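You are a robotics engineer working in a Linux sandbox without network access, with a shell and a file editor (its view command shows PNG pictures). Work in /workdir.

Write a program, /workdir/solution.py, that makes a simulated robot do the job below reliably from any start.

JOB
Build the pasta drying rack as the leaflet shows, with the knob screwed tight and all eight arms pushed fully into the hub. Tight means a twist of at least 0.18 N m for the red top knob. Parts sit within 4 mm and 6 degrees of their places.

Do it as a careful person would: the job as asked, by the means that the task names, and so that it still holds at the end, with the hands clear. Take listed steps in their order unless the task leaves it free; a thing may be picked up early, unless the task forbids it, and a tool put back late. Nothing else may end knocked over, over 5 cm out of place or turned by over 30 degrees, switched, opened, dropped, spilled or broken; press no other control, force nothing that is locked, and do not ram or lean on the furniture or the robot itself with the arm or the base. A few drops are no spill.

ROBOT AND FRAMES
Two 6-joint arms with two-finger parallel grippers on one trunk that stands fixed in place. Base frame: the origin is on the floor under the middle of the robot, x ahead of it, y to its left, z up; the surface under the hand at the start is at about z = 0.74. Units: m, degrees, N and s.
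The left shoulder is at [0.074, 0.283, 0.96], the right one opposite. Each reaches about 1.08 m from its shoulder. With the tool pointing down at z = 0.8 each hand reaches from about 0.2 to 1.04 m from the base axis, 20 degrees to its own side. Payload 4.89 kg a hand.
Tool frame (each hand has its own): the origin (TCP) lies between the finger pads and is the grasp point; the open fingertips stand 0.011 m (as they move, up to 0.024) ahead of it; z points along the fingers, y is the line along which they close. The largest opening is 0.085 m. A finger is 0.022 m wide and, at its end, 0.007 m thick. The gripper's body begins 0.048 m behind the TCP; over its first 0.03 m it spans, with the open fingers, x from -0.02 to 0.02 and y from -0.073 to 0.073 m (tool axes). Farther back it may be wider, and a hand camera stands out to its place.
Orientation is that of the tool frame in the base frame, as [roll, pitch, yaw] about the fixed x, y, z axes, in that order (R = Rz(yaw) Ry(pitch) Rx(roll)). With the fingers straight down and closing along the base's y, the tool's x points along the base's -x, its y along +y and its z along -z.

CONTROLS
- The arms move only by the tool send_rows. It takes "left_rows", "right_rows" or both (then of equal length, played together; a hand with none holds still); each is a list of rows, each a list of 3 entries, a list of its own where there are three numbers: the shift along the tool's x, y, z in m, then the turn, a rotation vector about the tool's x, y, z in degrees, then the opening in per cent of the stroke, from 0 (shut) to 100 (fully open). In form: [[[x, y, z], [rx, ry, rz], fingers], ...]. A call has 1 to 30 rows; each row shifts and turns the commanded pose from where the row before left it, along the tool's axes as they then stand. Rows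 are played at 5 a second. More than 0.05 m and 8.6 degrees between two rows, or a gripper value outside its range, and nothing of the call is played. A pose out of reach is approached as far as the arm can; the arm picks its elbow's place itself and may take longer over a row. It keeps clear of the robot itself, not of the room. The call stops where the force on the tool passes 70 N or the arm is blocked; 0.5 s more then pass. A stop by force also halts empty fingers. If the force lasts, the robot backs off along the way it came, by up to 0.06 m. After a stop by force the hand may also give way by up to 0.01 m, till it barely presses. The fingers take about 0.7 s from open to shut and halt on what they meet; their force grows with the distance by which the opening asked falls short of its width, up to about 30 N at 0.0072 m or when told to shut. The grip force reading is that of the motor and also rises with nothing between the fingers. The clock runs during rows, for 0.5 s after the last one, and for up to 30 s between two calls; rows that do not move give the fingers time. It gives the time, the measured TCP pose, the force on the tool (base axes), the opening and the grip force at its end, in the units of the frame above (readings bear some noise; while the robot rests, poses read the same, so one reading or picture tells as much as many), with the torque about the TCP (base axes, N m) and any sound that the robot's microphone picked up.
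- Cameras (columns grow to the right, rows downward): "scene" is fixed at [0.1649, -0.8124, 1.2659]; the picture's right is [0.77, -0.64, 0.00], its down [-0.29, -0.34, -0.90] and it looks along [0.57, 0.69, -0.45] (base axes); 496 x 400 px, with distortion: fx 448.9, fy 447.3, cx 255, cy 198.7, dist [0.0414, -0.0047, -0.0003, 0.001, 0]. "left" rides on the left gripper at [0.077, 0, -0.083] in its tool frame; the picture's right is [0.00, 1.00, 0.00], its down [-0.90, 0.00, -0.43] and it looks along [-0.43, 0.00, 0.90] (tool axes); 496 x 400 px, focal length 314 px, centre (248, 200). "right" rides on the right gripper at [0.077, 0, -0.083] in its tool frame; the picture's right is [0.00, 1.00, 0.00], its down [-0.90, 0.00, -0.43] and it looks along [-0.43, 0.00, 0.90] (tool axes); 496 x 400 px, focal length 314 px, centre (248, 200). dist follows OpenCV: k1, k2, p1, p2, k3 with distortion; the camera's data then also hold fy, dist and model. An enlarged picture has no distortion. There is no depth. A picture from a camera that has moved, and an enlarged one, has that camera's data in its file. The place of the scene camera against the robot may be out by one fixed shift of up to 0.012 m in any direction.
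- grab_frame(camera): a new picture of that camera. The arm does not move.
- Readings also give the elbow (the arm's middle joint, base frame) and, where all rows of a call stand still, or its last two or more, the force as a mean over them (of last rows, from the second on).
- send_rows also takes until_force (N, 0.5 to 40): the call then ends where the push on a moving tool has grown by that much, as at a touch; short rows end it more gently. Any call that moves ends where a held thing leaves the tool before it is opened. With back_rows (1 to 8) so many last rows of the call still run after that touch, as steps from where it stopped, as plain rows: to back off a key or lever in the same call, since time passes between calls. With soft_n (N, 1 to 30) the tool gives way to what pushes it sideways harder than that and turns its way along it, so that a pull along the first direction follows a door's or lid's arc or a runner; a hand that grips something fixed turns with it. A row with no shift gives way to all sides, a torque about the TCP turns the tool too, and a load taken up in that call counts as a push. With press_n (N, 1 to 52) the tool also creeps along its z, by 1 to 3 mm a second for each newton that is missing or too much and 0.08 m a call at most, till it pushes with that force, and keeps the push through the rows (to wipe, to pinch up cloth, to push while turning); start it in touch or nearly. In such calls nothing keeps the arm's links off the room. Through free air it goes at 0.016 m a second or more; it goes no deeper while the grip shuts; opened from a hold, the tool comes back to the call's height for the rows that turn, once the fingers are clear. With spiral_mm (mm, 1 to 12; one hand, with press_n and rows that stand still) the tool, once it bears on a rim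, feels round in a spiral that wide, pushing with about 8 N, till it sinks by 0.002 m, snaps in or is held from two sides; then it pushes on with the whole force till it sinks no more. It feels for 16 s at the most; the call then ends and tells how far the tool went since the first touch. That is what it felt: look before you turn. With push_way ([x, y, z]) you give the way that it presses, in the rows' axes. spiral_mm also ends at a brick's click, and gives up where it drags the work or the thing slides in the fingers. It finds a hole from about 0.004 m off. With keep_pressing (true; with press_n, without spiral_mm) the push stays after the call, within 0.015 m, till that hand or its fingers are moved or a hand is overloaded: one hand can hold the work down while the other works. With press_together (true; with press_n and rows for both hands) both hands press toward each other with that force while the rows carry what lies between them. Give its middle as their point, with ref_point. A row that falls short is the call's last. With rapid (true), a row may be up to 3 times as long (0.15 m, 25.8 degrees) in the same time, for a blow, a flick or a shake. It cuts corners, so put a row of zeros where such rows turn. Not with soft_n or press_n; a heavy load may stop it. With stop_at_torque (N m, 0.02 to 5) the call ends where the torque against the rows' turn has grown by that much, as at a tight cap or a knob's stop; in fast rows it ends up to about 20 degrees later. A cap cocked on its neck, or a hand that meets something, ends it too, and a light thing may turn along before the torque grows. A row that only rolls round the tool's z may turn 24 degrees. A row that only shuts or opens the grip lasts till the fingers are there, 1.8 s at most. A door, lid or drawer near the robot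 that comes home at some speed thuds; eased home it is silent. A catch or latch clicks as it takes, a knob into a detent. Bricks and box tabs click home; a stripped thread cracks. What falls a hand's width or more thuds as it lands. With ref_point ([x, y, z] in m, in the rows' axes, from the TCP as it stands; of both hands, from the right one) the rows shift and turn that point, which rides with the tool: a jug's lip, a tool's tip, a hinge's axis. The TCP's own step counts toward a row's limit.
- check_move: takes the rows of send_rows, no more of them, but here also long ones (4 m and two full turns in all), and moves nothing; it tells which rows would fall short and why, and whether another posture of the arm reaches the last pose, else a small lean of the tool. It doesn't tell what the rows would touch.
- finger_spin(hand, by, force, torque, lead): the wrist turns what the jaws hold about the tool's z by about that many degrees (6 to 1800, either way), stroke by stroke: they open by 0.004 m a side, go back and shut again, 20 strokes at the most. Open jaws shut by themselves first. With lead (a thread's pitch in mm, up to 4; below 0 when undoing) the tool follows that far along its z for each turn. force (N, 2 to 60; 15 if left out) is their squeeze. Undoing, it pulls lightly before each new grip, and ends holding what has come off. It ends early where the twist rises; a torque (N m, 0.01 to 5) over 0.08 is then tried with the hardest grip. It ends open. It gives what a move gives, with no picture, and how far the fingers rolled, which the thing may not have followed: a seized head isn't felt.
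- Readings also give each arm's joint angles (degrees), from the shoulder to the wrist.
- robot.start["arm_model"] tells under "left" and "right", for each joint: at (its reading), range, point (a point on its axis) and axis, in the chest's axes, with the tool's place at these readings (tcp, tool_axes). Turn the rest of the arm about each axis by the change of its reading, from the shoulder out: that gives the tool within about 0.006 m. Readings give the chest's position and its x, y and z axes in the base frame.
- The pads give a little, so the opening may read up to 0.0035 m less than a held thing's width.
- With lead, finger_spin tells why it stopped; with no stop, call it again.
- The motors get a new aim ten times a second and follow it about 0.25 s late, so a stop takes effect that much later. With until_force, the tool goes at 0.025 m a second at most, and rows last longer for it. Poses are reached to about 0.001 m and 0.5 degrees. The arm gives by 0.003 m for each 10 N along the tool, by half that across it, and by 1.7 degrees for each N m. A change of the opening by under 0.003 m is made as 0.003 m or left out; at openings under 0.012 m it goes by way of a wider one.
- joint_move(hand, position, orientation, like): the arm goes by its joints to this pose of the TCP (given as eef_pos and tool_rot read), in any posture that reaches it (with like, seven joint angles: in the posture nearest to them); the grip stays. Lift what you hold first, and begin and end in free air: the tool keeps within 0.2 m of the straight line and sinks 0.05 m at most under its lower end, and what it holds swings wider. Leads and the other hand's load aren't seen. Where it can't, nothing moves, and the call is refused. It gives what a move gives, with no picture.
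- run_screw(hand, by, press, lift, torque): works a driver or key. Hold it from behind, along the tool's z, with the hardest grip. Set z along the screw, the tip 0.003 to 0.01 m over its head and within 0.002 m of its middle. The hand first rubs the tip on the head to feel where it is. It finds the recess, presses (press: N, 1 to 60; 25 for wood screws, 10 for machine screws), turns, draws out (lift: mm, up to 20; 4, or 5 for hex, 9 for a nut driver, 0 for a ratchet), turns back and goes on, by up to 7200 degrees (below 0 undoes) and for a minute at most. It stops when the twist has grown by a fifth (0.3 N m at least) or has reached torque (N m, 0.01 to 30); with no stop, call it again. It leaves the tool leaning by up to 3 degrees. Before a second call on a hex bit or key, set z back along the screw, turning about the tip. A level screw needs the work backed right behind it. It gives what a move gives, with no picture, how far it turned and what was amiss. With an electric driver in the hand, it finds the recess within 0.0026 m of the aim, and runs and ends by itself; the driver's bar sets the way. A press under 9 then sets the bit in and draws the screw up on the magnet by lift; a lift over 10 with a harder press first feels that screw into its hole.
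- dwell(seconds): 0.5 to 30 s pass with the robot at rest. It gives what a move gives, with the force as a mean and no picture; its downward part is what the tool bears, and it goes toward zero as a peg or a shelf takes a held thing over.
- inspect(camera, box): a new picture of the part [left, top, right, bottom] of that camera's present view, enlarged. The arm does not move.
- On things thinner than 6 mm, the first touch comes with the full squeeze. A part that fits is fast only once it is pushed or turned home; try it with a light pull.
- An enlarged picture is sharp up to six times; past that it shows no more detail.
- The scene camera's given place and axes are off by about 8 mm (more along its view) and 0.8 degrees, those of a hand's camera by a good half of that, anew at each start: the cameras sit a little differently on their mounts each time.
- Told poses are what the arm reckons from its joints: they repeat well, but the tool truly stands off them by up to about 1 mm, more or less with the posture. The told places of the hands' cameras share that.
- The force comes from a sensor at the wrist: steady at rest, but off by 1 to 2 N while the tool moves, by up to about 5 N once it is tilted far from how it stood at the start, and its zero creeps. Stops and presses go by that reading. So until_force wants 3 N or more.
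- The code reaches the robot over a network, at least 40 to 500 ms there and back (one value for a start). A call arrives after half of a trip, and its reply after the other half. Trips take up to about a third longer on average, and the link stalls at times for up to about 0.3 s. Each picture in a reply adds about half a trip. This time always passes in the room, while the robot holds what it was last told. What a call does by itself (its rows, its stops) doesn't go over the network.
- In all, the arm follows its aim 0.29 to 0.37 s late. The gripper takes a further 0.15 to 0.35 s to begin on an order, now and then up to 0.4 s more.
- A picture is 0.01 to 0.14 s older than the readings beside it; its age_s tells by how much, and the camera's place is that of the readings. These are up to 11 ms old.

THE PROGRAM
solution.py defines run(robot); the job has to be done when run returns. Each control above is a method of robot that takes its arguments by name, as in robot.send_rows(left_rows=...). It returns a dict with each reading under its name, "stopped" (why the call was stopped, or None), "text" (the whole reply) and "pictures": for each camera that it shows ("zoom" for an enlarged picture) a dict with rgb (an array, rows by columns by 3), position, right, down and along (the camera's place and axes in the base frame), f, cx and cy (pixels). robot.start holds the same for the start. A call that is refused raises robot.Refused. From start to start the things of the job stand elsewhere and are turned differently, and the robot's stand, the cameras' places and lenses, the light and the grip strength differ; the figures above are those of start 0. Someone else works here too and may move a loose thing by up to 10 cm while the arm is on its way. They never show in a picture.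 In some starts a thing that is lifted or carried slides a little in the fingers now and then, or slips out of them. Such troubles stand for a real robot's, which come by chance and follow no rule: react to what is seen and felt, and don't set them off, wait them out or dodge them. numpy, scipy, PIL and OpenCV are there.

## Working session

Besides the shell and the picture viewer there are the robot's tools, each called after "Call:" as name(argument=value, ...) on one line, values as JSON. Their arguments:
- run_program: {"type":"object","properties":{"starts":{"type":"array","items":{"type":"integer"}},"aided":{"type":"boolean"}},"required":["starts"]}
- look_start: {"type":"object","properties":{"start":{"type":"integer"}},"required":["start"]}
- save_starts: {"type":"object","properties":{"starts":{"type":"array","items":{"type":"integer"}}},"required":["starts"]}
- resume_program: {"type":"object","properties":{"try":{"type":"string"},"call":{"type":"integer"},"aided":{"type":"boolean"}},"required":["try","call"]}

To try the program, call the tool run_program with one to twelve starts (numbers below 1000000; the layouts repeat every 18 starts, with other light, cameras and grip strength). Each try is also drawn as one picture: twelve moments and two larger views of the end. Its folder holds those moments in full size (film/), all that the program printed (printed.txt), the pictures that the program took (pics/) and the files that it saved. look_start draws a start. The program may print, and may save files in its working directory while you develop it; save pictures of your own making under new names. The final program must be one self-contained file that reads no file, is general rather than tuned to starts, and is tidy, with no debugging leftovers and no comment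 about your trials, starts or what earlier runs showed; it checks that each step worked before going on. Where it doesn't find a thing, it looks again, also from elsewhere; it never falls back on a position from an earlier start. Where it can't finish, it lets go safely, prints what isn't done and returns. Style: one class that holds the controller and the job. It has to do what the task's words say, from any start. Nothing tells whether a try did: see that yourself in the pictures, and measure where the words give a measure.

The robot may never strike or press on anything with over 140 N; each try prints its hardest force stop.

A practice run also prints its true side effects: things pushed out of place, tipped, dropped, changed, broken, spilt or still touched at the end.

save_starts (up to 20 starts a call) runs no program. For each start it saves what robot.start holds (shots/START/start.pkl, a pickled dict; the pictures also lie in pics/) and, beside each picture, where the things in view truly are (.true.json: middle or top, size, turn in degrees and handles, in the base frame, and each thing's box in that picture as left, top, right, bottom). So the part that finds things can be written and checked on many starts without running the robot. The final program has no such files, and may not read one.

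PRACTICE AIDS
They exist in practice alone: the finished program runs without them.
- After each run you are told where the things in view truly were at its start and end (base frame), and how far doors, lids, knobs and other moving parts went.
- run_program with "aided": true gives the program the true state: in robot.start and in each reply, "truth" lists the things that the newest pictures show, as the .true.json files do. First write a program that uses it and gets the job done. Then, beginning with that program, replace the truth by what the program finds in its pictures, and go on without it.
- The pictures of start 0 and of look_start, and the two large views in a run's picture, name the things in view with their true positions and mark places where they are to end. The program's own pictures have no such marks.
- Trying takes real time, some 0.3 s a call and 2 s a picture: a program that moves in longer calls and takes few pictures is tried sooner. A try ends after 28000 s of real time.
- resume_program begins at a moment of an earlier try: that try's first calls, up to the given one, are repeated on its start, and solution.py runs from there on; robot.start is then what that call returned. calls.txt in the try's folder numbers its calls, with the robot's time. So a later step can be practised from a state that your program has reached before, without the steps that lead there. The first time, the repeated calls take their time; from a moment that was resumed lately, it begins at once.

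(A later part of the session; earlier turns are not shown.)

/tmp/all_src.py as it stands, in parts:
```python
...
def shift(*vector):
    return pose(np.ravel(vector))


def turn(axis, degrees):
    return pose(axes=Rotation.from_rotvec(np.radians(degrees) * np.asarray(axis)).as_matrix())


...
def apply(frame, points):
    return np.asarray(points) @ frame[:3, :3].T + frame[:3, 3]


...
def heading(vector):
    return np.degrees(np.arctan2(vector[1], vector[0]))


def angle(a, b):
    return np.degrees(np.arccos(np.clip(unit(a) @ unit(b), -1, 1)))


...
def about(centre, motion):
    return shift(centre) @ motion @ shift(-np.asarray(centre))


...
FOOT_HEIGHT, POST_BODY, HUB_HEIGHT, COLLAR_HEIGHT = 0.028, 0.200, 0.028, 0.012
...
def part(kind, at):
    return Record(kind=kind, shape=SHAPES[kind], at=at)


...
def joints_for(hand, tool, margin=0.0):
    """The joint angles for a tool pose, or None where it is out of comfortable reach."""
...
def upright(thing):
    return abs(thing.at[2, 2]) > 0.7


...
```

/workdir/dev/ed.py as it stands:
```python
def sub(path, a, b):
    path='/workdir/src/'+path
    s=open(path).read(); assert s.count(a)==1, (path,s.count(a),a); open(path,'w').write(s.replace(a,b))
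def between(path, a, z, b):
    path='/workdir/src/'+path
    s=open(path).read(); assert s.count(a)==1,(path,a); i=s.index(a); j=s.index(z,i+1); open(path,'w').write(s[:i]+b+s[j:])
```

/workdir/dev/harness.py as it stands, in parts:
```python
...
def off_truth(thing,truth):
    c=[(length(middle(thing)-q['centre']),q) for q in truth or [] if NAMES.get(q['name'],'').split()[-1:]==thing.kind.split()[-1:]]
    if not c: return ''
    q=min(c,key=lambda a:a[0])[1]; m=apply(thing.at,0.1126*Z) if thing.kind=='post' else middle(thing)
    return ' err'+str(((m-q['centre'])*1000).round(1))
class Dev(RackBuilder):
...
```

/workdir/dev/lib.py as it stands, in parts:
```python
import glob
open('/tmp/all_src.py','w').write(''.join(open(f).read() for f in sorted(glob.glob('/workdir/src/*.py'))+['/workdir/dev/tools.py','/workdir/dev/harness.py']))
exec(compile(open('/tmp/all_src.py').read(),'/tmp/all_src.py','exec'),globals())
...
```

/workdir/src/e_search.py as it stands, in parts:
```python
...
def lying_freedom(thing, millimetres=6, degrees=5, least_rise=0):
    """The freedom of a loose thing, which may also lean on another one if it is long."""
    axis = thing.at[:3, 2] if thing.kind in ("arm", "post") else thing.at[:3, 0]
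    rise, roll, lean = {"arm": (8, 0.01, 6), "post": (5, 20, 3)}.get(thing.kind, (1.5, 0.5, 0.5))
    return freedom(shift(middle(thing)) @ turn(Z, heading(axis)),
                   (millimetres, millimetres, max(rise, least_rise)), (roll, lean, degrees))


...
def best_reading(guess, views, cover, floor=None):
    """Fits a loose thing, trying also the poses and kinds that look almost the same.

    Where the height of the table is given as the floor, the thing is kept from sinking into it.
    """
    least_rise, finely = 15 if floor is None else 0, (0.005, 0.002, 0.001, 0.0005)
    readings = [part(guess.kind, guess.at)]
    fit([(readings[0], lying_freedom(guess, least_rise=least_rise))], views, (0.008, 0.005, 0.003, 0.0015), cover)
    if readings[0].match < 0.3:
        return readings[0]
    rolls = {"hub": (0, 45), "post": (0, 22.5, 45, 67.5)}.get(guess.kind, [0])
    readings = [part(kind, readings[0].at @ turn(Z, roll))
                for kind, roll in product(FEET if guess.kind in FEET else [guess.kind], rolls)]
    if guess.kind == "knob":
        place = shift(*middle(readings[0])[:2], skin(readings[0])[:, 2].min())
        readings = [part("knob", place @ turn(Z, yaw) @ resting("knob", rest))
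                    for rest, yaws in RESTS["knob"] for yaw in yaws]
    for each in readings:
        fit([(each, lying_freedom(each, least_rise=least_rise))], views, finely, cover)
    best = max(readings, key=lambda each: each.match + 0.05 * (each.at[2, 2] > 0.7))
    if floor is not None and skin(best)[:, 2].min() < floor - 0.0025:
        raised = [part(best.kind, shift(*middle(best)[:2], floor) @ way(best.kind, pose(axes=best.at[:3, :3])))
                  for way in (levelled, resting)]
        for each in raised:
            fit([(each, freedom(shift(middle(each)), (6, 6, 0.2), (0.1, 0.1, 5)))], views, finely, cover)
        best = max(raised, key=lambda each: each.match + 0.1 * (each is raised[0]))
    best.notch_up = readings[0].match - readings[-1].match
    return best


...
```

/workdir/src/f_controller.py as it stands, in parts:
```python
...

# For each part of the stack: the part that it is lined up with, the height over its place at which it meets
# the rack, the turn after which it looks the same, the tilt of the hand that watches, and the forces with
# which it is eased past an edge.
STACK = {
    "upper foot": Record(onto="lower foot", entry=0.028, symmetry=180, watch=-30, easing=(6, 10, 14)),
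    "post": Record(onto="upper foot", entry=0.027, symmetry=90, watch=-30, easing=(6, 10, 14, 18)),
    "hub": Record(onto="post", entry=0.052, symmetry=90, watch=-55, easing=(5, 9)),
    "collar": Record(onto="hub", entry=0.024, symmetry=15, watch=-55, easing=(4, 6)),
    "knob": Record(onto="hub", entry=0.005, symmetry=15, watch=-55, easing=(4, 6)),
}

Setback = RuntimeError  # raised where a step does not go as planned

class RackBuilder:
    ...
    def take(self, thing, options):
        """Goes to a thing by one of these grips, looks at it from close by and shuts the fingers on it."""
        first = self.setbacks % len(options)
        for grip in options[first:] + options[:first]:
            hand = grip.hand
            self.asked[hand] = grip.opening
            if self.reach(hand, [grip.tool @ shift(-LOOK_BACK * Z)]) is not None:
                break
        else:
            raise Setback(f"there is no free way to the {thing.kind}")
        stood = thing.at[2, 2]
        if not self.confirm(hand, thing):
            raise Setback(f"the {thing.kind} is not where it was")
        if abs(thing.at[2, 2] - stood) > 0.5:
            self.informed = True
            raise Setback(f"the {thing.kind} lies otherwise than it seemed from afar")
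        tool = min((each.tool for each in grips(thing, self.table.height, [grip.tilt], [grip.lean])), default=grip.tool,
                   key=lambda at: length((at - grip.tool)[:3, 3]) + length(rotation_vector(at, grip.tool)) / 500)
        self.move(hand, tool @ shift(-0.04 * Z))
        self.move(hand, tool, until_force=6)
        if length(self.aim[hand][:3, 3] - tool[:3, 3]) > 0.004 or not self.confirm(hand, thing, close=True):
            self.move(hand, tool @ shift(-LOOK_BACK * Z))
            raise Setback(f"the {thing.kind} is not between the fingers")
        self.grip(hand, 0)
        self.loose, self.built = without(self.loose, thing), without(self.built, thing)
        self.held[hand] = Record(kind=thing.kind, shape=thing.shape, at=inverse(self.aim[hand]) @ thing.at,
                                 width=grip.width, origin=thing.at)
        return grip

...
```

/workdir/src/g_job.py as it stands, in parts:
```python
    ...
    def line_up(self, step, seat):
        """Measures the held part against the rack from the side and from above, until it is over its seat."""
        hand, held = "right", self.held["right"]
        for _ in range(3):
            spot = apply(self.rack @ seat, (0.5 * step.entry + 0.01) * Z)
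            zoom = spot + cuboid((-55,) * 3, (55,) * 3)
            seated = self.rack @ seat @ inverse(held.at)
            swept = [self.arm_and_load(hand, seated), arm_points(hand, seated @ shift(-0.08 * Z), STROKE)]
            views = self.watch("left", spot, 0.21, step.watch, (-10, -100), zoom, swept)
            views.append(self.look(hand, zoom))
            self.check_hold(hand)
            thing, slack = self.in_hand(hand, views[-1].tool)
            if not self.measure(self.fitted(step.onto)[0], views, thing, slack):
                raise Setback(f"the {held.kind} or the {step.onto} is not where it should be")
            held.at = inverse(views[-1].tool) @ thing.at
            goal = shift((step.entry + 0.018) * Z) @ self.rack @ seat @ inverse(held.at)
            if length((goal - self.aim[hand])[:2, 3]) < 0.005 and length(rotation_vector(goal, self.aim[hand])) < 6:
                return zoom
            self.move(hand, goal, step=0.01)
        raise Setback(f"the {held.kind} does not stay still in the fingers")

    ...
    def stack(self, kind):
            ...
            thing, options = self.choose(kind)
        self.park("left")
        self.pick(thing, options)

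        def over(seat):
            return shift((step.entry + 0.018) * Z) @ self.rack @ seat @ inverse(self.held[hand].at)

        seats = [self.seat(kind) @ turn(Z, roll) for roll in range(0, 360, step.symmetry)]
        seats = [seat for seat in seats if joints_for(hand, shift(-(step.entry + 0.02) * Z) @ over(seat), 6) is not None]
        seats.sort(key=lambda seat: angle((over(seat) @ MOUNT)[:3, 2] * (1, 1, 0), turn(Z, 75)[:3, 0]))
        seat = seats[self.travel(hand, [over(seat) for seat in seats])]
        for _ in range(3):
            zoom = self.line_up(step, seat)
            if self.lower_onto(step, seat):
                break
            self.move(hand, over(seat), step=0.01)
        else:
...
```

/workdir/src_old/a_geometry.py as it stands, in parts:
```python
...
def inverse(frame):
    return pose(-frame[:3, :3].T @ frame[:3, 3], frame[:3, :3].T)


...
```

View /workdir/m.png

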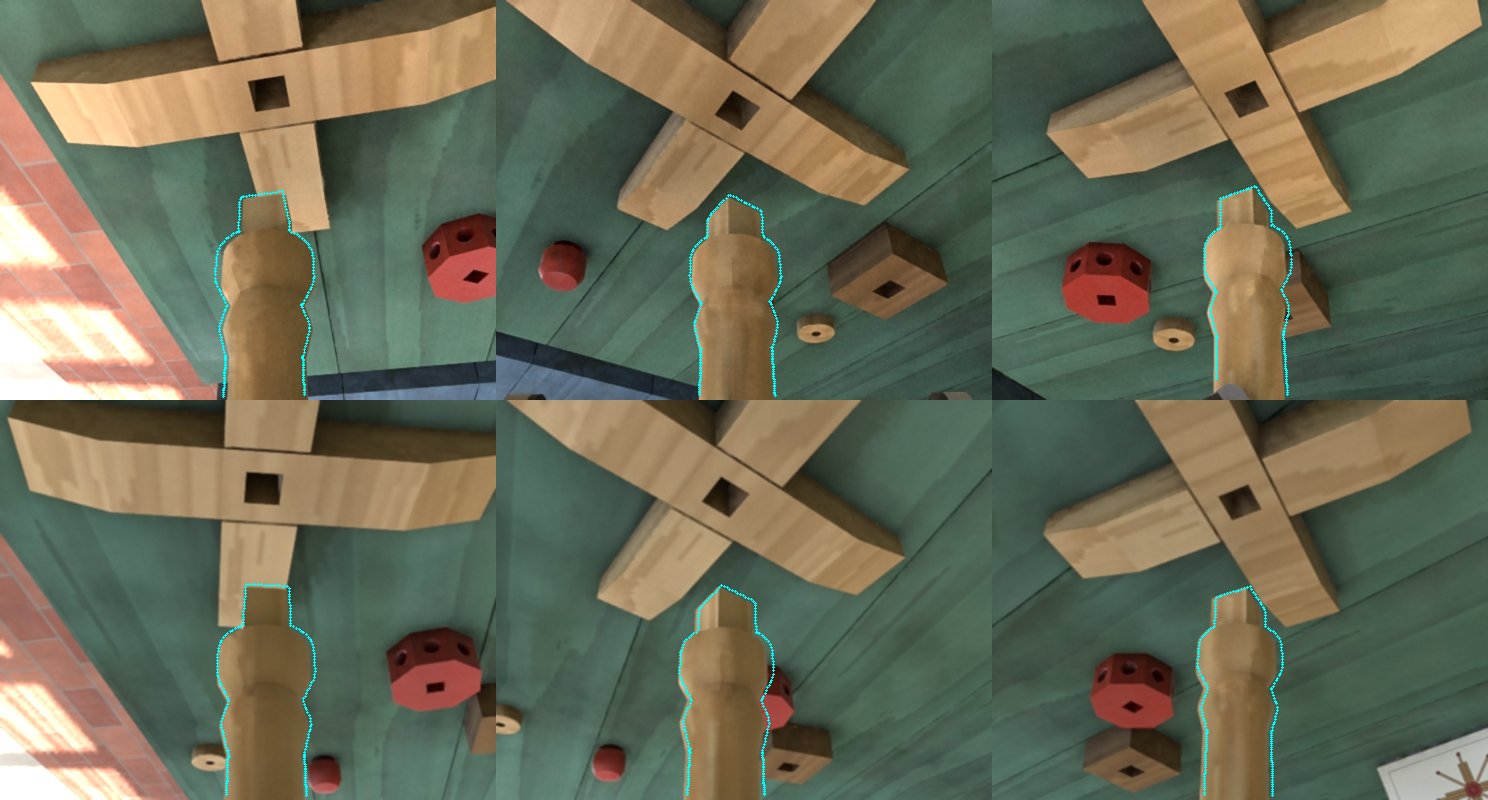

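```bash
cd /workdir && cat > /tmp/e3.py <<'EOF'
exec(open('dev/ed.py').read())
f='f_controller.py'
between(f,'# For each part of the stack:','Setback = ','''# For each part of the stack: the part that it is lined up with, the height over its place at which it meets
# the rack and the one at which it is lined up, the turn after which it looks the same, the tilt of the hand
# that watches, and the forces with which it is eased past an edge.
STACK = {
    "upper foot": Record(onto="lower foot", entry=0.028, hover=0.046, symmetry=180, watch=-30, easing=(6, 10, 14)),
    "post": Record(onto="upper foot", entry=0.027, hover=0.092, symmetry=90, watch=-30, easing=(6, 10, 14, 18)),
    "hub": Record(onto="post", entry=0.052, hover=0.070, symmetry=90, watch=-55, easing=(5, 9)),
    "collar": Record(onto="hub", entry=0.024, hover=0.042, symmetry=15, watch=-55, easing=(4, 6)),
    "knob": Record(onto="hub", entry=0.005, hover=0.023, symmetry=15, watch=-55, easing=(4, 6)),
}

''')
sub(f,'''        stood = thing.at[2, 2]
''','''        axis = thing.at[:3, 2]
''')
sub(f,'if abs(thing.at[2, 2] - stood) > 0.5:','if angle(thing.at[:3, 2], axis) > 40:')
f='g_job.py'
sub(f,'spot = apply(self.rack @ seat, (0.5 * step.entry + 0.01) * Z)','spot = apply(self.rack @ seat, step.hover / 2 * Z)')
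sub(f,'step.watch, (-10, -100), zoom, swept)','step.watch, (-10, -55, -100), zoom, swept)')
sub(f,'goal = shift((step.entry + 0.018) * Z) @ self.rack @ seat @ inverse(held.at)','goal = shift(step.hover * Z) @ self.rack @ seat @ inverse(held.at)')
sub(f,'return shift((step.entry + 0.018) * Z) @ self.rack @ seat @ inverse(self.held[hand].at)','return shift(step.hover * Z) @ self.rack @ seat @ inverse(self.held[hand].at)')
sub(f,'joints_for(hand, shift(-(step.entry + 0.02) * Z) @ over(seat), 6) is not None]','joints_for(hand, shift(-step.hover * Z) @ over(seat), 6) is not None]')
f='e_search.py'
sub(f,'''    if guess.kind == "knob":
        place''','''    if guess.kind == "post":
        readings += [part("post", each.at @ about(POST_BODY / 2 * Z, turn(X, 180))) for each in readings]
    if guess.kind == "knob":
        place''')
EOF
python3 /tmp/e3.py; python3 - <<'EOF'
s=open('/workdir/dev/harness.py').read()
s=s.replace("    return ' err'+str(((m-q['centre'])*1000).round(1))","    r=f\" roll{(heading(thing.at[:3,0])-q['yaw']+45)%90-45:.1f}\" if thing.kind=='post' and upright(thing) else ''\n    return ' err'+str(((m-q['centre'])*1000).round(1))+r")
open('/workdir/dev/harness.py','w').write(s)
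EOF
grep -v "look \|\] t=\|lowered\|trim\|measure left" runs/047_start70/log.txt | awk '/done  tighten/,0' | cut -c1-170 | grep -v "entered\|pushed\|held left\|confirm left arm:0.9\|confirm left arm:1.0\|seated\|out  \|CHECK" | head -150
```

```text
  [424] done  tighten the knob
  [427] measure right hub:1.00/263 err[-1.2 -0.4 -1.3]
PRINT Setback: the left hand has lost what it held.
  FREE HANDS
  [455] rack right rack:0.82/637
  [459] rack right rack:0.85/1113
  [459] stock left tray:0.48/672 block:0.91/122 arm:1.00/282 arm:1.00/169 arm:1.00/212 arm:0.99/173 arm:0.98/175 arm:0.91/202 arm:0.90/175 arm:0.96/166
  aside arm [0.688 0.045 0.748]
  aside arm [0.61  0.33  0.747]
  [488] measure right hub:0.97/265 err[-0.5  0.3 -1.3]
  [506] tip left tip:0.42/50 hole:0.35/63 -0.6 [ 0.   0.  -0.7] [-0.2  0.   0.3]
  [517] judge  arm:0.00/0 err[-1.  -1.8 -0.6] 2.8
  [524] pressed  2.8 19.2 [-0.5 22.6 -0.3] [ 0.1 -0.   0.2]
  [525] pressed  2.8 24.7 [ 0.  31.4 -0.2] [ 0.1 -0.   0.2]
  [532] measure right hub:0.98/275 err[-0.4  0.6 -1.4]
  [538] judge  arm:0.00/0 err[-1.2 -1.6 -1.4] 0.4
  [538] done  push in arm 1
  [557] tip left tip:0.44/48 hole:0.44/66 -0.6 [-0.   0.  -0.8] [-0.5 -0.   0.4]
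  [569] judge  arm:0.00/0 err[-0.8 -1.  -0.3] 13.2
  [576] pressed  13.2 19.2 [ 0.  23.6  0. ] [ 0.1 -0.   0.2]
  [577] pressed  13.2 24.0 [-0.5 20.1 -0.4] [ 0.1 -0.   0.2]
  [578] pressed  13.2 30.9 [-0.2 28.6  0.4] [ 0.1 -0.   0.2]
  [579] pressed  13.2 32.7 [-0.3 31.2  0. ] [ 0.1 -0.   0.2]
  [586] measure right hub:0.97/266 err[-1.   0.5 -0.9]
  [592] judge  arm:0.00/0 err[-1.6 -0.1  3.1] 2.0
  [599] pressed  2.0 30.0 [-0.1 37.   0. ] [ 0.1 -0.   0.2]
PRINT Setback: the left hand has lost what it held.
  FREE HANDS
  [614] rack right rack:0.81/838
  [618] rack right rack:0.86/1638
  [618] stock left tray:0.46/626 block:0.91/121 arm:1.00/166 arm:0.95/208 arm:0.99/177 arm:0.98/172 arm:0.98/173 arm:0.98/166
  [620] measure right hub:1.00/266 err[-0.3  0.6 -1.2]
PRINT Setback: the left hand has lost what it held.
  FREE HANDS
  [652] rack right rack:0.80/725
  [656] rack right rack:0.70/1444
  [656] judge  arm:0.00/0 err[-1.6  0.6 -1.9] 0.1
  [656] judge  arm:0.00/0 err[-1.2 -0.2 -1.2] -0.5
  [656] stock left tray:0.43/603 block:0.90/113 arm:1.00/165 arm:0.99/203 arm:0.97/176 arm:0.98/172
  [658] measure right hub:1.00/230 err[-0.9  0.6 -1.3]
  [676] tip left tip:1.00/30 hole:0.63/38 -1.1 [ 0.3 -0.  -1.8] [-0.2  0.   0.3]
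  [687] judge  arm:0.00/0 err[-1.4 -1.  -0.7] -0.0
  [687] done  push in arm 5
  [706] tip left tip:0.94/35 hole:0.43/69 -0.9 [-1.6 -0.  -1.9] [-0.6 -0.  -0. ]
  [717] judge  arm:0.00/0 err[-1.9 -0.9 -0.5] 0.3
  [717] done  push in arm 6
PRINT Setback: the arm is not between the fingers.
  FREE HANDS
  [741] rack right rack:0.57/1117
  [745] rack right rack:0.62/2352
  [745] stock left tray:0.61/620 arm:1.00/166 arm:0.99/171
  aside arm [0.61  0.329 0.747]
  [761] measure right hub:1.00/213 err[-0.6  0.3 -1.3]
  [779] tip left tip:0.95/37 hole:0.34/64 -0.6 [-1.5  0.  -0.8] [ 0.  -0.   0.4]
  [790] judge  arm:0.00/0 err[-1.2 -1.1 -0.6] -0.1
  [790] done  push in arm 7
PRINT Setback: the arm is not between the fingers.
  FREE HANDS
  [815] rack right rack:0.61/1237
  [819] rack right rack:0.64/2664
  [819] stock left tray:0.45/629 arm:1.00/173
  [821] measure right hub:0.99/211 err[-1.   0.5 -1.1]
  [840] tip left tip:1.00/33 hole:0.52/44 -0.8 [ 0.3  0.  -0.7] [ 0.  -0.   0.3]
  [851] judge  arm:0.00/0 err[-1.1 -0.6 -0.2] 0.4
  [851] done  push in arm 8
  [858] rack right rack:0.69/1560
  [858] judge  arm:0.00/0 err[-1.3 -0.  -1.6] 0.8
  [858] judge  arm:0.00/0 err[-0.9  0.1 -1.2] 0.2
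  [858] judge  arm:0.00/0 err[-1.1  0.4 -2.3] 0.4
  [858] judge  arm:0.00/0 err[-1.6  0.4 -1.9] -0.5
  [858] judge  arm:0.00/0 err[-2.  -0.3 -1.2] -0.7
  [858] judge  arm:0.00/0 err[-0.9  0.  -1.6] 0.7
  [860] measure right hub:0.99/214 err[-1.   0.3 -1.2]
PRINT Setback: the arm is not to be seen in the hub.
  FREE HANDS
  [884] rack right rack:0.76/1120
  [888] rack right rack:0.81/2370
  [888] stock left tray:0.46/620 arm:0.99/172 arm:0.97/167
  [890] measure right hub:1.00/211 err[-1.3 -0.5 -1.4]
  [908] tip left tip:1.00/34 hole:0.49/47 -0.6 [ 0.2  0.  -0.7] [-0.   0.   0.5]
  [919] judge  arm:0.00/0 err[-1.4 -1.8 -0.9] -0.1
  [919] done  push in arm 7
  [938] tip left tip:1.00/33 hole:0.59/44 -0.8 [0.1 0.  0.1] [-0.2 -0.   0.2]
  [949] judge  arm:0.00/0 err[-1.2 -0.6 -0.4] 6.0
  [956] pressed  6.0 19.2 [ 0.  19.3  0.5] [ 0.1 -0.   0.2]
  [957] pressed  6.0 26.7 [-0.6 27.4  1.6] [ 0.1 -0.   0.2]
  [958] pressed  6.0 29.3 [-0.4 30.7  0.8] [ 0.1 -0.   0.2]
  [965] measure right hub:0.33/209 err[-1.1  7.8 -1.1]
PRINT Setback: the hub is not where it should be.
  FREE HANDS
  [975] rack right rack:0.81/1101
  [979] rack right rack:0.85/2533
  [979] judge  arm:0.00/0 err[-1.5 -0.1 -1.3] 0.2
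  [979] stock left tray:0.69/568 block:0.89/113
  FREE HANDS
PRINT The rack is built.
PRINT t 2023.8 calls 980
```

```bash
cd /workdir && wc -l src/* && cat dev/mk.sh && cat src/g_job*
```

```text
    76 src/a_geometry.py
   138 src/b_shapes.py
   147 src/c_robot.py
   219 src/d_vision.py
   241 src/e_search.py
   110 src/e_take.py
   524 src/f_controller.py
   541 src/g_job.py
  1996 total
#!/bin/bash
# usage: dev/mk.sh [experiment.py]
cd /workdir
if [ -n "$1" ]; then cat src/*.py > solution.py; echo >> solution.py; cat dev/tools.py dev/harness.py "$@" >> solution.py; else cat src/*.py > solution.py; fi
python3 -m py_compile solution.py && wc -l solution.py
    # ------------------------------------------------------------ keeping track of the rack

    def fitted(self, kind):
        return [thing for thing in self.built if thing.kind == kind]

    def add(self, kind, seat, hole=None):
        """Enters a part as being on the rack; it counts as home once it has been seen there."""
        thing = part(kind, self.rack @ seat)
        thing.seat, thing.offset, thing.hole, thing.home = seat, pose(), hole, False
        self.built.append(thing)
        return thing

    def place_rack(self, at):
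        self.rack = shift(at[:3, 3]) @ turn(Z, heading(at[:3, 0]))
        for thing in self.built:
            thing.at = self.rack @ thing.seat @ thing.offset

    def measure(self, base, views, other=None, slack=None, hand="right"):
        """Measures the rack by one of its parts, and another part in the same views; says whether they were seen.

        A part of the loose stack that is not seen no longer counts as home, nor does what lies on it.
        """
        pivot = shift(middle(base))
        movable = [(base, freedom(pivot, (3, 3, 1), (0.05, 0.05, 2)))] + ([(other, slack)] if other else [])
        locate(movable, views, without(self.things(), base, other), [view for view in views if view.hand != hand])
        for view in views:
            self.note("measure", view, *[thing for thing, _ in movable])
        found, seen = other.at if other else None, all(thing.match > 0.45 and thing.seen > 20 for thing, _ in movable)
        self.place_rack(base.at @ inverse(base.seat @ base.offset) if seen else self.rack)
        if other:
            other.at = found
        if base.match <= 0.45 and not self.tight:
            for thing in self.built[max(list(SEATS).index(base.kind), 1):]:
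                thing.home = False
        return seen

    def judge(self, thing):
        """Takes over the measured pose of a part on the rack, and tells from it whether the part is home."""
        thing.offset = inverse(self.rack @ thing.seat) @ thing.at
        thing.out = apply(thing.offset, thing.shape.middle)[2] - thing.shape.middle[2]
        thing.home = thing.out < 0.0025 and angle(thing.offset[:3, 2], Z) < 4
        self.note("judge", None, thing, thing.out)
        if thing.home:
            thing.at, thing.offset = self.rack @ thing.seat, pose()

    def play(self, thing):
        """The freedom of a part that is on the rack, but may not be home."""
        return freedom(thing.at, (1.5, 1.5, 4), (1.5, 1.5, 0.01 if thing.kind in ("arm", "collar", "knob") else 1.5))

    def find_rack(self, views):
        """Finds the rack afresh: where it stood, or else wherever a foot is to be seen."""
        body = joined([(thing.kind, thing.seat) for thing in self.built if thing.home])
        readings = []
        for at in chain([self.rack], foot_places(views, self.table)):
            readings.append(Record(kind="rack", shape=body, at=at))
            locate([(readings[-1], freedom(at, (6, 6, 1), (0.05, 0.05, 4)))], views, self.fixtures)
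            if readings[0].match > 0.6:
                break
        best = max(readings, key=lambda each: each.match)
        self.note("rack", views[-1], best)
        if best.match < 0.4:
            raise Setback("the rack is not to be seen")
        self.place_rack(best.at)

    def see_seated(self, thing, views):
        """Judges a part that should be on the rack, an arm by its ball; says whether it is there."""
        mark = part("ball" if thing.kind == "arm" else thing.kind, thing.at)
        locate_along(mark, self.play(thing), views, [*self.fixtures, *without(self.built, thing)],
                     STACK[thing.kind].entry if thing.kind in STACK else HOLE_DEPTH)
        self.note("seated", views[-1], mark)
        if mark.match < 0.45 or mark.seen < 8:
            return False
        thing.at = mark.at
        self.judge(thing)
        return True

    def find_on_rack(self, views):
        """Looks, from the bottom up, whether the parts that are not known to be home are on the rack."""
        self.built = [thing for thing in self.built if thing.home]
        places = [(kind, self.seat(kind), None) for kind in SEATS if not self.fitted(kind)]
        for kind, seat, hole in places or [("arm", arm_seat(hole), hole) for hole in self.free_holes()]:
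            thing = self.add(kind, seat, hole)
            if not self.see_seated(thing, views):
                self.built = without(self.built, thing)
            if places and not thing.home:
                break

    def view_rack(self):
        """Views of the top of the rack from two sides."""
        top = max(skin(thing)[:, 2].max() for thing in self.built)
        return self.watch("right", np.r_[self.rack[:2, 3], top - 0.03], 0.3, -15, (-10, 80))

    def look_again(self):
        """Finds the rack and all the loose parts afresh."""
        if len(self.built) < 2:
            self.built = []
        views = [view for hand in SIDE for view in self.overview(hand)]
        if self.built:
            self.find_rack(views)
            views += self.view_rack()
            self.find_rack(views)
            self.find_on_rack(views)
        self.find_loose(views)

    # ------------------------------------------------------------ the feet, the post and what goes on it

    def seat(self, kind):
        """Where a part is to be put; the knob first rests on the start of its thread."""
        return shift(THREAD_LENGTH * Z) @ SEATS[kind] if kind == "knob" and not self.tight else SEATS[kind]

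    def lay_foot(self):
        thing, options = self.choose("lower foot")
        self.park("left")
        self.pick(thing, options)
        yaw = heading(thing.at[:3, 0])
        site = shift(self.rack[:3, 3])
        foot = self.put_down("right", [site @ turn(Z, yaw + more) for more in (0, 40, -40, 90, -90)])
        self.move("right", shift(0.04 * Z) @ self.aim["right"])
        foot.at = site @ turn(Z, heading(foot.at[:3, 0]))
        if not self.confirm("right", foot) or length(foot.at[:3, 3] - site[:3, 3]) > 0.015:
            raise Setback("the lower foot does not lie in its place")
        self.loose = without(self.loose, foot)
        self.place_rack(foot.at)
        self.add("lower foot", pose()).home = True

    def in_hand(self, hand, tool, sinking=3):
        """The held part in the base frame, and the freedom that it has between the pads."""
        held = self.held[hand]
        long = held.kind in ("arm", "post") and abs(held.at[2, 2]) < 0.9
        x = unit(held.at[:3, 2] * (1, 0, 1)) if long else X
        pivot = tool @ pose((0, 0, 0.018), np.c_[x, Y, np.cross(x, Y)])
        roll = 10 if long and held.kind == "post" else 0.01 if long else 1
        return part(held.kind, tool @ held.at), freedom(pivot, (5, 1, sinking), (roll, 4, 1))

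    def line_up(self, step, seat):
        """Measures the held part against the rack from the side and from above, until it is over its seat."""
        hand, held = "right", self.held["right"]
        for _ in range(3):
            spot = apply(self.rack @ seat, step.hover / 2 * Z)
            zoom = spot + cuboid((-55,) * 3, (55,) * 3)
            seated = self.rack @ seat @ inverse(held.at)
            swept = [self.arm_and_load(hand, seated), arm_points(hand, seated @ shift(-0.08 * Z), STROKE)]
            views = self.watch("left", spot, 0.21, step.watch, (-10, -55, -100), zoom, swept)
            views.append(self.look(hand, zoom))
            self.check_hold(hand)
            thing, slack = self.in_hand(hand, views[-1].tool)
            if not self.measure(self.fitted(step.onto)[0], views, thing, slack):
                raise Setback(f"the {held.kind} or the {step.onto} is not where it should be")
            held.at = inverse(views[-1].tool) @ thing.at
            goal = shift(step.hover * Z) @ self.rack @ seat @ inverse(held.at)
            if length((goal - self.aim[hand])[:2, 3]) < 0.005 and length(rotation_vector(goal, self.aim[hand])) < 6:
                return zoom
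            self.move(hand, goal, step=0.01)
        raise Setback(f"the {held.kind} does not stay still in the fingers")

    def ease(self, force):
        """Presses the right hand's part down while it is twisted and rocked a little."""
        start = self.aim["right"]
        wiggle = [about(self.rack[:3, 3], turn(Z, 2.5 * np.sin(phase)))
                  @ shift(0.001 * np.sin(2 * phase), 0.001 * np.sin(3 * phase), 0) @ start
                  for phase in np.linspace(0, 2 * np.pi, 21)[1:]]
        self.send("right", wiggle, press_n=force, push_way=(-start[2, :3]).tolist())

    def lower_onto(self, step, seat):
        """Lowers the held part to its seat, stepping aside from a rim; says whether it got there."""
        hand = "right"
        seated = self.rack @ seat @ inverse(self.held[hand].at)

        def height():
            self.check_hold(hand)
            self.note("lowered", None, self.tool(hand)[2, 3] - seated[2, 3])
            return self.tool(hand)[2, 3] - seated[2, 3]

        for aside in SIDESTEPS:
            goal = shift(aside) @ seated
            trim = self.approach(hand, [shift((step.entry + gap) * Z) @ goal for gap in (0.011, 0.007, 0.003)])
            self.move(hand, shift(-0.004 * Z) @ goal @ trim, step=0.002, until_force=5)
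            for force in step.easing:
                if height() < 0.0018:
                    return True
                self.ease(force)
                if height() > max(step.entry - 0.003, 0.0035):
                    break
            else:
                return height() < 0.0035
        return False

    def stack(self, kind):
        """Sets a part onto the rack, or again if it is there but not home."""
        hand, step = "right", STACK[kind]
        if self.fitted(kind):
            thing = self.fitted(kind)[0]
            options = self.free_grips(hand, thing, self.obstacles(without(self.things(), thing)))
            if not options:
                raise Setback(f"the {kind} is not home and can't be taken again")
        else:
            thing, options = self.choose(kind)
        self.park("left")
        self.pick(thing, options)

        def over(seat):
            return shift(step.hover * Z) @ self.rack @ seat @ inverse(self.held[hand].at)

        seats = [self.seat(kind) @ turn(Z, roll) for roll in range(0, 360, step.symmetry)]
        seats = [seat for seat in seats if joints_for(hand, shift(-step.hover * Z) @ over(seat), 6) is not None]
        seats.sort(key=lambda seat: angle((over(seat) @ MOUNT)[:3, 2] * (1, 1, 0), turn(Z, 75)[:3, 0]))
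        seat = seats[self.travel(hand, [over(seat) for seat in seats])]
        for _ in range(3):
            zoom = self.line_up(step, seat)
            if self.lower_onto(step, seat):
                break
            self.move(hand, over(seat), step=0.01)
        else:
            raise Setback(f"the {kind} does not go home")
        self.let_go(hand, spare=0.02, back=0.08)
        thing = self.add(kind, seat)
        views = [self.look("left", zoom), self.look(hand, zoom)]
        if not self.measure(self.fitted(step.onto)[0], views, thing, self.play(thing)):
            raise Setback(f"the {kind} is not to be seen on the rack")
        self.judge(thing)
        if not thing.home:
            raise Setback(f"the {kind} is not home")

    def brace_foot(self, reserved):
        """The left hand takes hold of the end of a foot."""
        around = self.obstacles(self.things(), self.arm_and_load("right", self.aim["right"]), reserved)
        options = [grip for kind in FEET for foot in self.fitted(kind) for grip in self.free_grips(
            "left", foot, around, (-20, 20, 35), suits=lambda foot, grip: length(grip.point - middle(foot)) > 0.07)]
        options.sort(key=lambda grip: grip.cost)
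        self.asked["left"] = 0.06
        grip = options[self.travel("left", [grip.tool @ shift(-0.07 * Z) for grip in options], reserved)]
        self.bracing["left"] = True
        self.move("left", grip.tool @ shift(-0.03 * Z))
        stopped = self.move("left", grip.tool, until_force=6)
        if not stopped:
            self.grip("left", 0)
        if stopped or abs(self.opening("left") - grip.width) > 0.004:
            raise Setback("the foot is not between the fingers")

    def tighten(self):
        """Screws the knob down while the left hand holds the rack, and tries its twist."""
        hand, knob = "right", self.fitted("knob")[0]
        knob.home = False
        tool = tool_down(apply(knob.at, 0.029 * Z), 60)
        self.asked[hand] = 0.05
        self.travel(hand, [shift(0.05 * Z) @ tool])
        if not self.measure(self.fitted("hub")[0], [self.look(hand, skin(self.fitted("hub")[0]))]):
            raise Setback("the hub is not where it should be")
        tool = tool_down(apply(knob.at, 0.029 * Z), 60)
        self.brace_foot(apply(tool, np.vstack([ring(radius, -z, 48) for radius in (75, 105) for z in (50, 80, 120)])))
        self.bracing[hand] = True
        self.move(hand, tool, until_force=6)
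        for _ in range(5):
            self.reply = self.robot.finger_spin(hand=hand, by=1800, force=15, torque=KNOB_TWIST, lead=THREAD_PITCH_MM)
            self.aim[hand] = self.tool(hand)
            if self.reply["stopped"]:
                break
        self.grip(hand, 0)
        start = self.aim[hand]
        firm = self.send(hand, [start @ turn(Z, 0.5 * row) for row in range(1, 31)], stop_at_torque=PROOF_TWIST)
        self.release(hand)
        self.release("left")
        knob.seat, knob.offset = SEATS["knob"], pose()
        self.place_rack(self.rack)
        views = self.watch("left", middle(knob), 0.21, -60, [-100], middle(knob) + cuboid((-45,) * 3, (45,) * 3))
        if views and self.measure(self.fitted("hub")[0], views, knob, self.play(knob), hand="left"):
            self.tight = firm and apply(inverse(self.rack @ knob.seat), middle(knob))[2] - knob.shape.middle[2] < 0.002
            self.note("knob", None, firm, apply(inverse(self.rack @ knob.seat), middle(knob)) - knob.shape.middle)
        self.place_rack(self.rack)
        if not self.tight:
            raise Setback("the knob is not tight")
        knob.home = True

    # ------------------------------------------------------------ the arms

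    def free_holes(self):
        return [hole for hole in range(8) if all(thing.hole != hole for thing in self.built)]

    def turn_to_go(self, hole):
        """How far the rack has to be turned, clockwise, for a hole to face the left hand."""
        return (heading((self.rack @ arm_seat(hole))[:3, 2]) - FACING + 10) % 360 - 10

    def hub_grip(self, rack, turned, tilt=HOLD_TILT):
        """The right hand's pose on the top of two flats of the hub, so far short of the end of a turn."""
        top = apply(rack @ SEATS["hub"], (HUB_HEIGHT - 0.0065) * Z)
        return tool_down(top, FACING + turned, tilt) @ shift(-fingertip(2 * HUB_RADIUS) * Z)

    def take_hub(self, tool):
        self.bracing["right"] = True
        if self.move("right", tool, until_force=6):
            raise Setback("the fingers do not go over the hub")
        self.grip("right", 0)
        if abs(self.opening("right") - 2 * HUB_RADIUS) > 0.004:
            raise Setback("the hub is not between the fingers")

    def turn_rack(self, degrees):
        """Takes the hub afresh, turns the rack clockwise, which can't undo the knob, and keeps hold."""
        hand = "right"
        if self.opening(hand) < 2 * HUB_RADIUS + 0.008:
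            self.grip(hand, 0.08)
            self.send(hand, [shift(0.008 * Z) @ self.hub_grip(self.pivot, back) for back in np.linspace(0, degrees, 7)])
        self.take_hub(self.hub_grip(self.pivot, degrees))
        self.send(hand, [self.hub_grip(self.pivot, back) for back in np.linspace(degrees, 0, 9)[1:]])
        self.place_rack(self.rack @ turn(Z, -degrees))

    def present(self, hole):
        """Turns the rack until a hole faces the left hand; the right hand then holds the hub."""
        if not self.bracing["right"]:
            self.park("left")
            hub = self.fitted("hub")[0]
            self.asked["right"] = 0.08
            self.travel("right", [shift(0.07 * Z) @ self.hub_grip(self.rack, (self.turn_to_go(hole) + 10) % 45 - 10)])
            if not self.measure(hub, [self.look("right", skin(hub))]):
                raise Setback("the hub is not where it should be")
            self.pivot, first = self.rack, (self.turn_to_go(hole) + 10) % 45 - 10
            self.move("right", shift(0.025 * Z) @ self.hub_grip(self.pivot, first))
            self.turn_rack(first)
        for _ in range(round(self.turn_to_go(hole) / 45)):
            self.turn_rack(45)

    def view_hub(self, hole, arm=None):
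        """Measures the held hub with the left camera, and judges an arm that is in it."""
        hub, seat = self.fitted("hub")[0], self.rack @ arm_seat(hole)
        self.asked["left"] = STROKE
        self.travel("left", [tool_down(apply(seat, out * Z) + 0.095 * Z, FACING - 180, ARM_TILT)
                             for out in (0.09, 0.11)])
        view = self.look("left", np.vstack([skin(hub), apply(seat, (ARM_LENGTH + HOLE_DEPTH if arm else 0) * Z)]))
        if not self.measure(hub, [view], hand="left"):
            raise Setback("the hub is not where it should be")
        self.holding = self.tool("right")
        if arm and not self.see_seated(arm, [view]):
            raise Setback("the arm is not to be seen in the hub")

    def arm_pose(self, hole, out):
        """The left hand's pose for the held arm to be so far out of its seat."""
        axis = self.held["left"].at[:3, 2]
        down = unit(Z - axis[2] * axis)
        held = pose(self.held["left"].at[:3, 3], np.c_[down, np.cross(axis, down), axis])
        return self.rack @ arm_seat(hole) @ shift(out * Z) @ inverse(held)

    def seat_now(self, hole):
        """Where an arm's seat is, now that the hand on the hub has given way."""
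        return shift((self.tool("right") - self.holding)[:3, 3]) @ self.rack @ arm_seat(hole)

    def tip_out(self, hole):
        """How far the held arm is out of its seat."""
        return (inverse(self.seat_now(hole)) @ self.tool("left") @ self.held["left"].at)[2, 3]

    def pushing(self, hole):
        """The force with which the left hand pushes toward a hole."""
        return self.reply["left_wrist_force"] @ self.seat_now(hole)[:3, 2]

    def see_held_arm(self):
        """Measures how the arm lies in the left hand's fingers."""
        view = self.look("left")
        self.check_hold("left")
        thing, slack = self.in_hand("left", view.tool, sinking=0.15)
        locate_along(thing, slack, [view], self.things(), 0.025)
        self.note("held", view, thing)
        if thing.match < 0.55:
            raise Setback("the arm does not lie well in the fingers")
        self.held["left"].at = inverse(view.tool) @ thing.at

    def feel_tip(self, hole):
        """Rests the held arm's tip on the hub just under a hole, where one picture tells how far apart they are."""
        hand, held, under = "left", self.held["left"], shift(-0.005 * Z)
        self.move(hand, under @ self.arm_pose(hole, HOLE_DEPTH + 0.008), step=0.012)
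        idle = self.pushing(hole)
        for gap in np.arange(-0.003, -0.014, -0.002):
            self.move(hand, under @ self.arm_pose(hole, HOLE_DEPTH + gap), step=0.003)
            if self.pushing(hole) > idle + 3:
                break
        else:
            raise Setback("the arm does not meet the hub")
        slid, seat = HOLE_DEPTH - self.tip_out(hole), self.seat_now(hole)
        view = self.look(hand, apply(seat, cuboid((-12, -12, 4), (16, 12, 28))))
        arm, mouth = view.tool @ held.at @ shift(slid * Z), Record(kind="hole", shape=MOUTH, at=seat)
        tips = [part("tip", shift(higher * Z) @ arm) for higher in (0, -0.003, 0.003, -0.006, 0.006)]
        for tip in tips:
            fit([(tip, freedom(tip.at, (3, 3, 0.01), 0.01))], [view], (0.0025, 0.0015, 0.0008, 0.0004))
        tip = max(tips, key=lambda each: each.match)
        locate([(mouth, freedom(seat, (1.5, 1.5, 0.01), 0.01))], [view], [tip])
        self.note("tip", view, tip, mouth, slid, (tip.at - arm)[:3, 3], (mouth.at - seat)[:3, 3])
        self.move(hand, under @ self.arm_pose(hole, HOLE_DEPTH + 0.008), step=0.006)
        if tip.match > 0.4:
            ball = apply(arm, SHAPES["ball"].middle)
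            found = tip.at[:3, 3] + (seat - mouth.at)[:3, 3] * (mouth.match > 0.35)
            held.at = inverse(view.tool) @ about(ball, swing(arm[:3, 3] - ball, found - ball)) @ arm

    def push_arm(self, hole):
        """Pushes the held arm into a hole, against the give of both hands; says whether it went in."""
        hand = "left"
        self.see_held_arm()
        around = self.obstacles(self.built, self.arm_and_load("right", self.aim["right"]))
        if self.clearance(hand, self.arm_pose(hole, 0), self.opening(hand), around) < 0.005:
            raise Setback("the arm has slid too far in the fingers")
        self.feel_tip(hole)
        trim = self.approach(hand, [self.arm_pose(hole, HOLE_DEPTH + gap) for gap in (0.006, 0.003)])
        self.move(hand, self.arm_pose(hole, HOLE_DEPTH - 10 * GIVE) @ trim, step=0.002)
        self.note("entered", None, self.tip_out(hole), self.reply["left_wrist_force"])
        if self.tip_out(hole) > HOLE_DEPTH - 0.0013:
            return False
        self.move(hand, self.arm_pose(hole, -20 * GIVE) @ trim, step=0.002)
        self.note("pushed", None, self.tip_out(hole), self.reply["left_wrist_force"])
        self.move(hand, self.arm_pose(hole, (self.pushing(hole) - 22) * GIVE) @ trim, step=0.004)
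        self.see_held_arm()
        self.note("out", None, self.tip_out(hole), self.reply["left_wrist_force"])
        return self.tip_out(hole) < HOLE_DEPTH - 0.002

    def insert_arm(self, hole):
        """Brings the held arm to a hole and leaves it there; after a miss it is drawn straight back."""
        hand = "left"
        self.travel(hand, [self.arm_pose(hole, HOLE_DEPTH + 0.035)])
        for _ in range(3):
            clear = self.aim[hand]
            try:
                if self.push_arm(hole):
                    self.let_go(hand, back=0.04)
                    return self.add("arm", arm_seat(hole), hole)
            finally:
                if self.held[hand]:
                    self.move(hand, clear, step=0.006)
        raise Setback("the arm does not go into the hub")

    def press_home(self, arm, force):
        """Presses on the ball of a tight arm with the sides of the fingers, while a finger backs the hub."""
        hand, outward = "left", (self.rack @ arm.seat)[:3, 2]
        tool = tool_down(apply(arm.at, ARM_LENGTH * Z) + 0.011 * outward + 0.014 * Z, FACING - 180)
        self.asked[hand] = 0.004
        self.travel(hand, [shift(0.03 * outward) @ tool])
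        self.release("right")
        backings = [self.hub_grip(self.rack, side, tilt=0) for side in (-90, 90)]
        self.take_hub(backings[self.travel("right", [shift(0.05 * Z) @ each for each in backings])])
        idle, depth = self.pushing(arm.hole), 0
        for _ in range(4):
            depth = min(depth + (force + idle - self.pushing(arm.hole)) * GIVE, arm.out + 1.4 * force * GIVE)
            self.move(hand, shift(-depth * outward) @ tool, step=0.003)
            self.note("pressed", None, arm.out, depth, self.reply["left_wrist_force"], self.tool("right")[:3, 3] / 5)
            if self.pushing(arm.hole) > idle + force - 3:
                break
        with suppress(Setback):  # the robot takes the end of this touch for a dropped part
            self.move(hand, tool, step=0.006)
        self.move(hand, shift(0.03 * outward) @ tool)
        self.release("right")

    def fit_arm(self):
        """Pushes the next arm into the hub, or one again that is not home."""
        arm = next((arm for arm in self.fitted("arm") if not arm.home), None)
        hole = arm.hole if arm else min(self.free_holes(), key=self.turn_to_go)
        if not arm:
            thing, options = self.choose("arm")
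            self.present(hole)
            self.view_hub(hole)
            self.pick(thing, options)
            arm = self.insert_arm(hole)
        for force in (32, 50, None):
            arm.offset = pose()
            self.present(hole)
            self.view_hub(hole, arm)
            if arm.home and (arm.out < 0.0013 or not force):
                return
            if force:
                self.press_home(arm, force)
        raise Setback("the arm is not fully in the hub")

    def look_over(self):
        """Looks at the finished rack with both hands off it; an arm that is in doubt will be gone over again."""
        self.release("right")
        self.park("left")
        views = self.view_rack()
        if not views:
            raise Setback("there is no free view of the rack")
        self.find_rack(views)
        for arm in self.fitted("arm"):
            arm.home = self.see_seated(arm, views) and arm.home
        self.checked = True

    # ------------------------------------------------------------ the whole job

    def to_do(self):
        """The steps that are left, in the order of the leaflet, as (words, method, arguments)."""
        home = [thing.kind for thing in self.built if thing.home]
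        steps = [] if "lower foot" in home else [("lay down the lower foot", self.lay_foot, ())]
        steps += [(f"fit the {kind}", self.stack, (kind,)) for kind in STACK if kind not in home]
        steps += [] if self.tight else [("tighten the knob", self.tighten, ())]
        steps += [(f"push in arm {number + 1}", self.fit_arm, ()) for number in range(home.count("arm"), KIT["arm"])]
        return steps + ([] if self.checked else [("look the rack over", self.look_over, ())])

    def free_hands(self):
        """Puts back what the hands hold and lets go of the rack."""
        for hand in SIDE:
            if self.held[hand]:
                self.grip(hand, 0)
                if self.opening(hand) > 0.004:
                    self.held[hand].width = self.opening(hand)
                    thing = part(self.held[hand].kind, self.held[hand].origin)
                    self.put_down(hand, [thing.at, *self.spots(thing, levelled(thing.kind, thing.at))[:40]])
                else:
                    self.held[hand] = None
                    self.move(hand, self.aim[hand] @ shift(-0.03 * Z))
        for hand in SIDE:
            self.release(hand)

    def build(self):
        troubled, fewest = False, len(self.to_do())
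        while self.to_do() and self.setbacks < PATIENCE:
            try:
                if troubled:
                    self.free_hands()
                if self.rack is None:
                    self.take_stock()
                elif troubled and not self.informed:
                    self.look_again()
                troubled = self.informed = False
                for _, step, arguments in self.to_do()[:1]:
                    self.clear_site()
                    step(*arguments)
                    if len(self.to_do()) < fewest:
                        fewest, self.setbacks = len(self.to_do()), 0
                    self.note("done", None, _)
            except (Setback, ValueError, self.robot.Refused) as trouble:
                print(f"Setback: {trouble}.")
                troubled, self.setbacks = True, self.setbacks + 1

    def finish(self):
        """Takes the hands clear and says what is not done."""
        for action in (self.free_hands, lambda: self.park("left"), lambda: self.park("right")):
            try:
                action()
            except (Setback, self.robot.Refused) as trouble:
                print(f"Setback: {trouble}.")
        undone = [words for words, _, _ in self.to_do()]
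        print("Not done: " + ", ".join(undone) + "." if undone else "The rack is built.")


def run(robot):
    builder = RackBuilder(robot)
    try:
        builder.build()
    finally:
        builder.finish()
```

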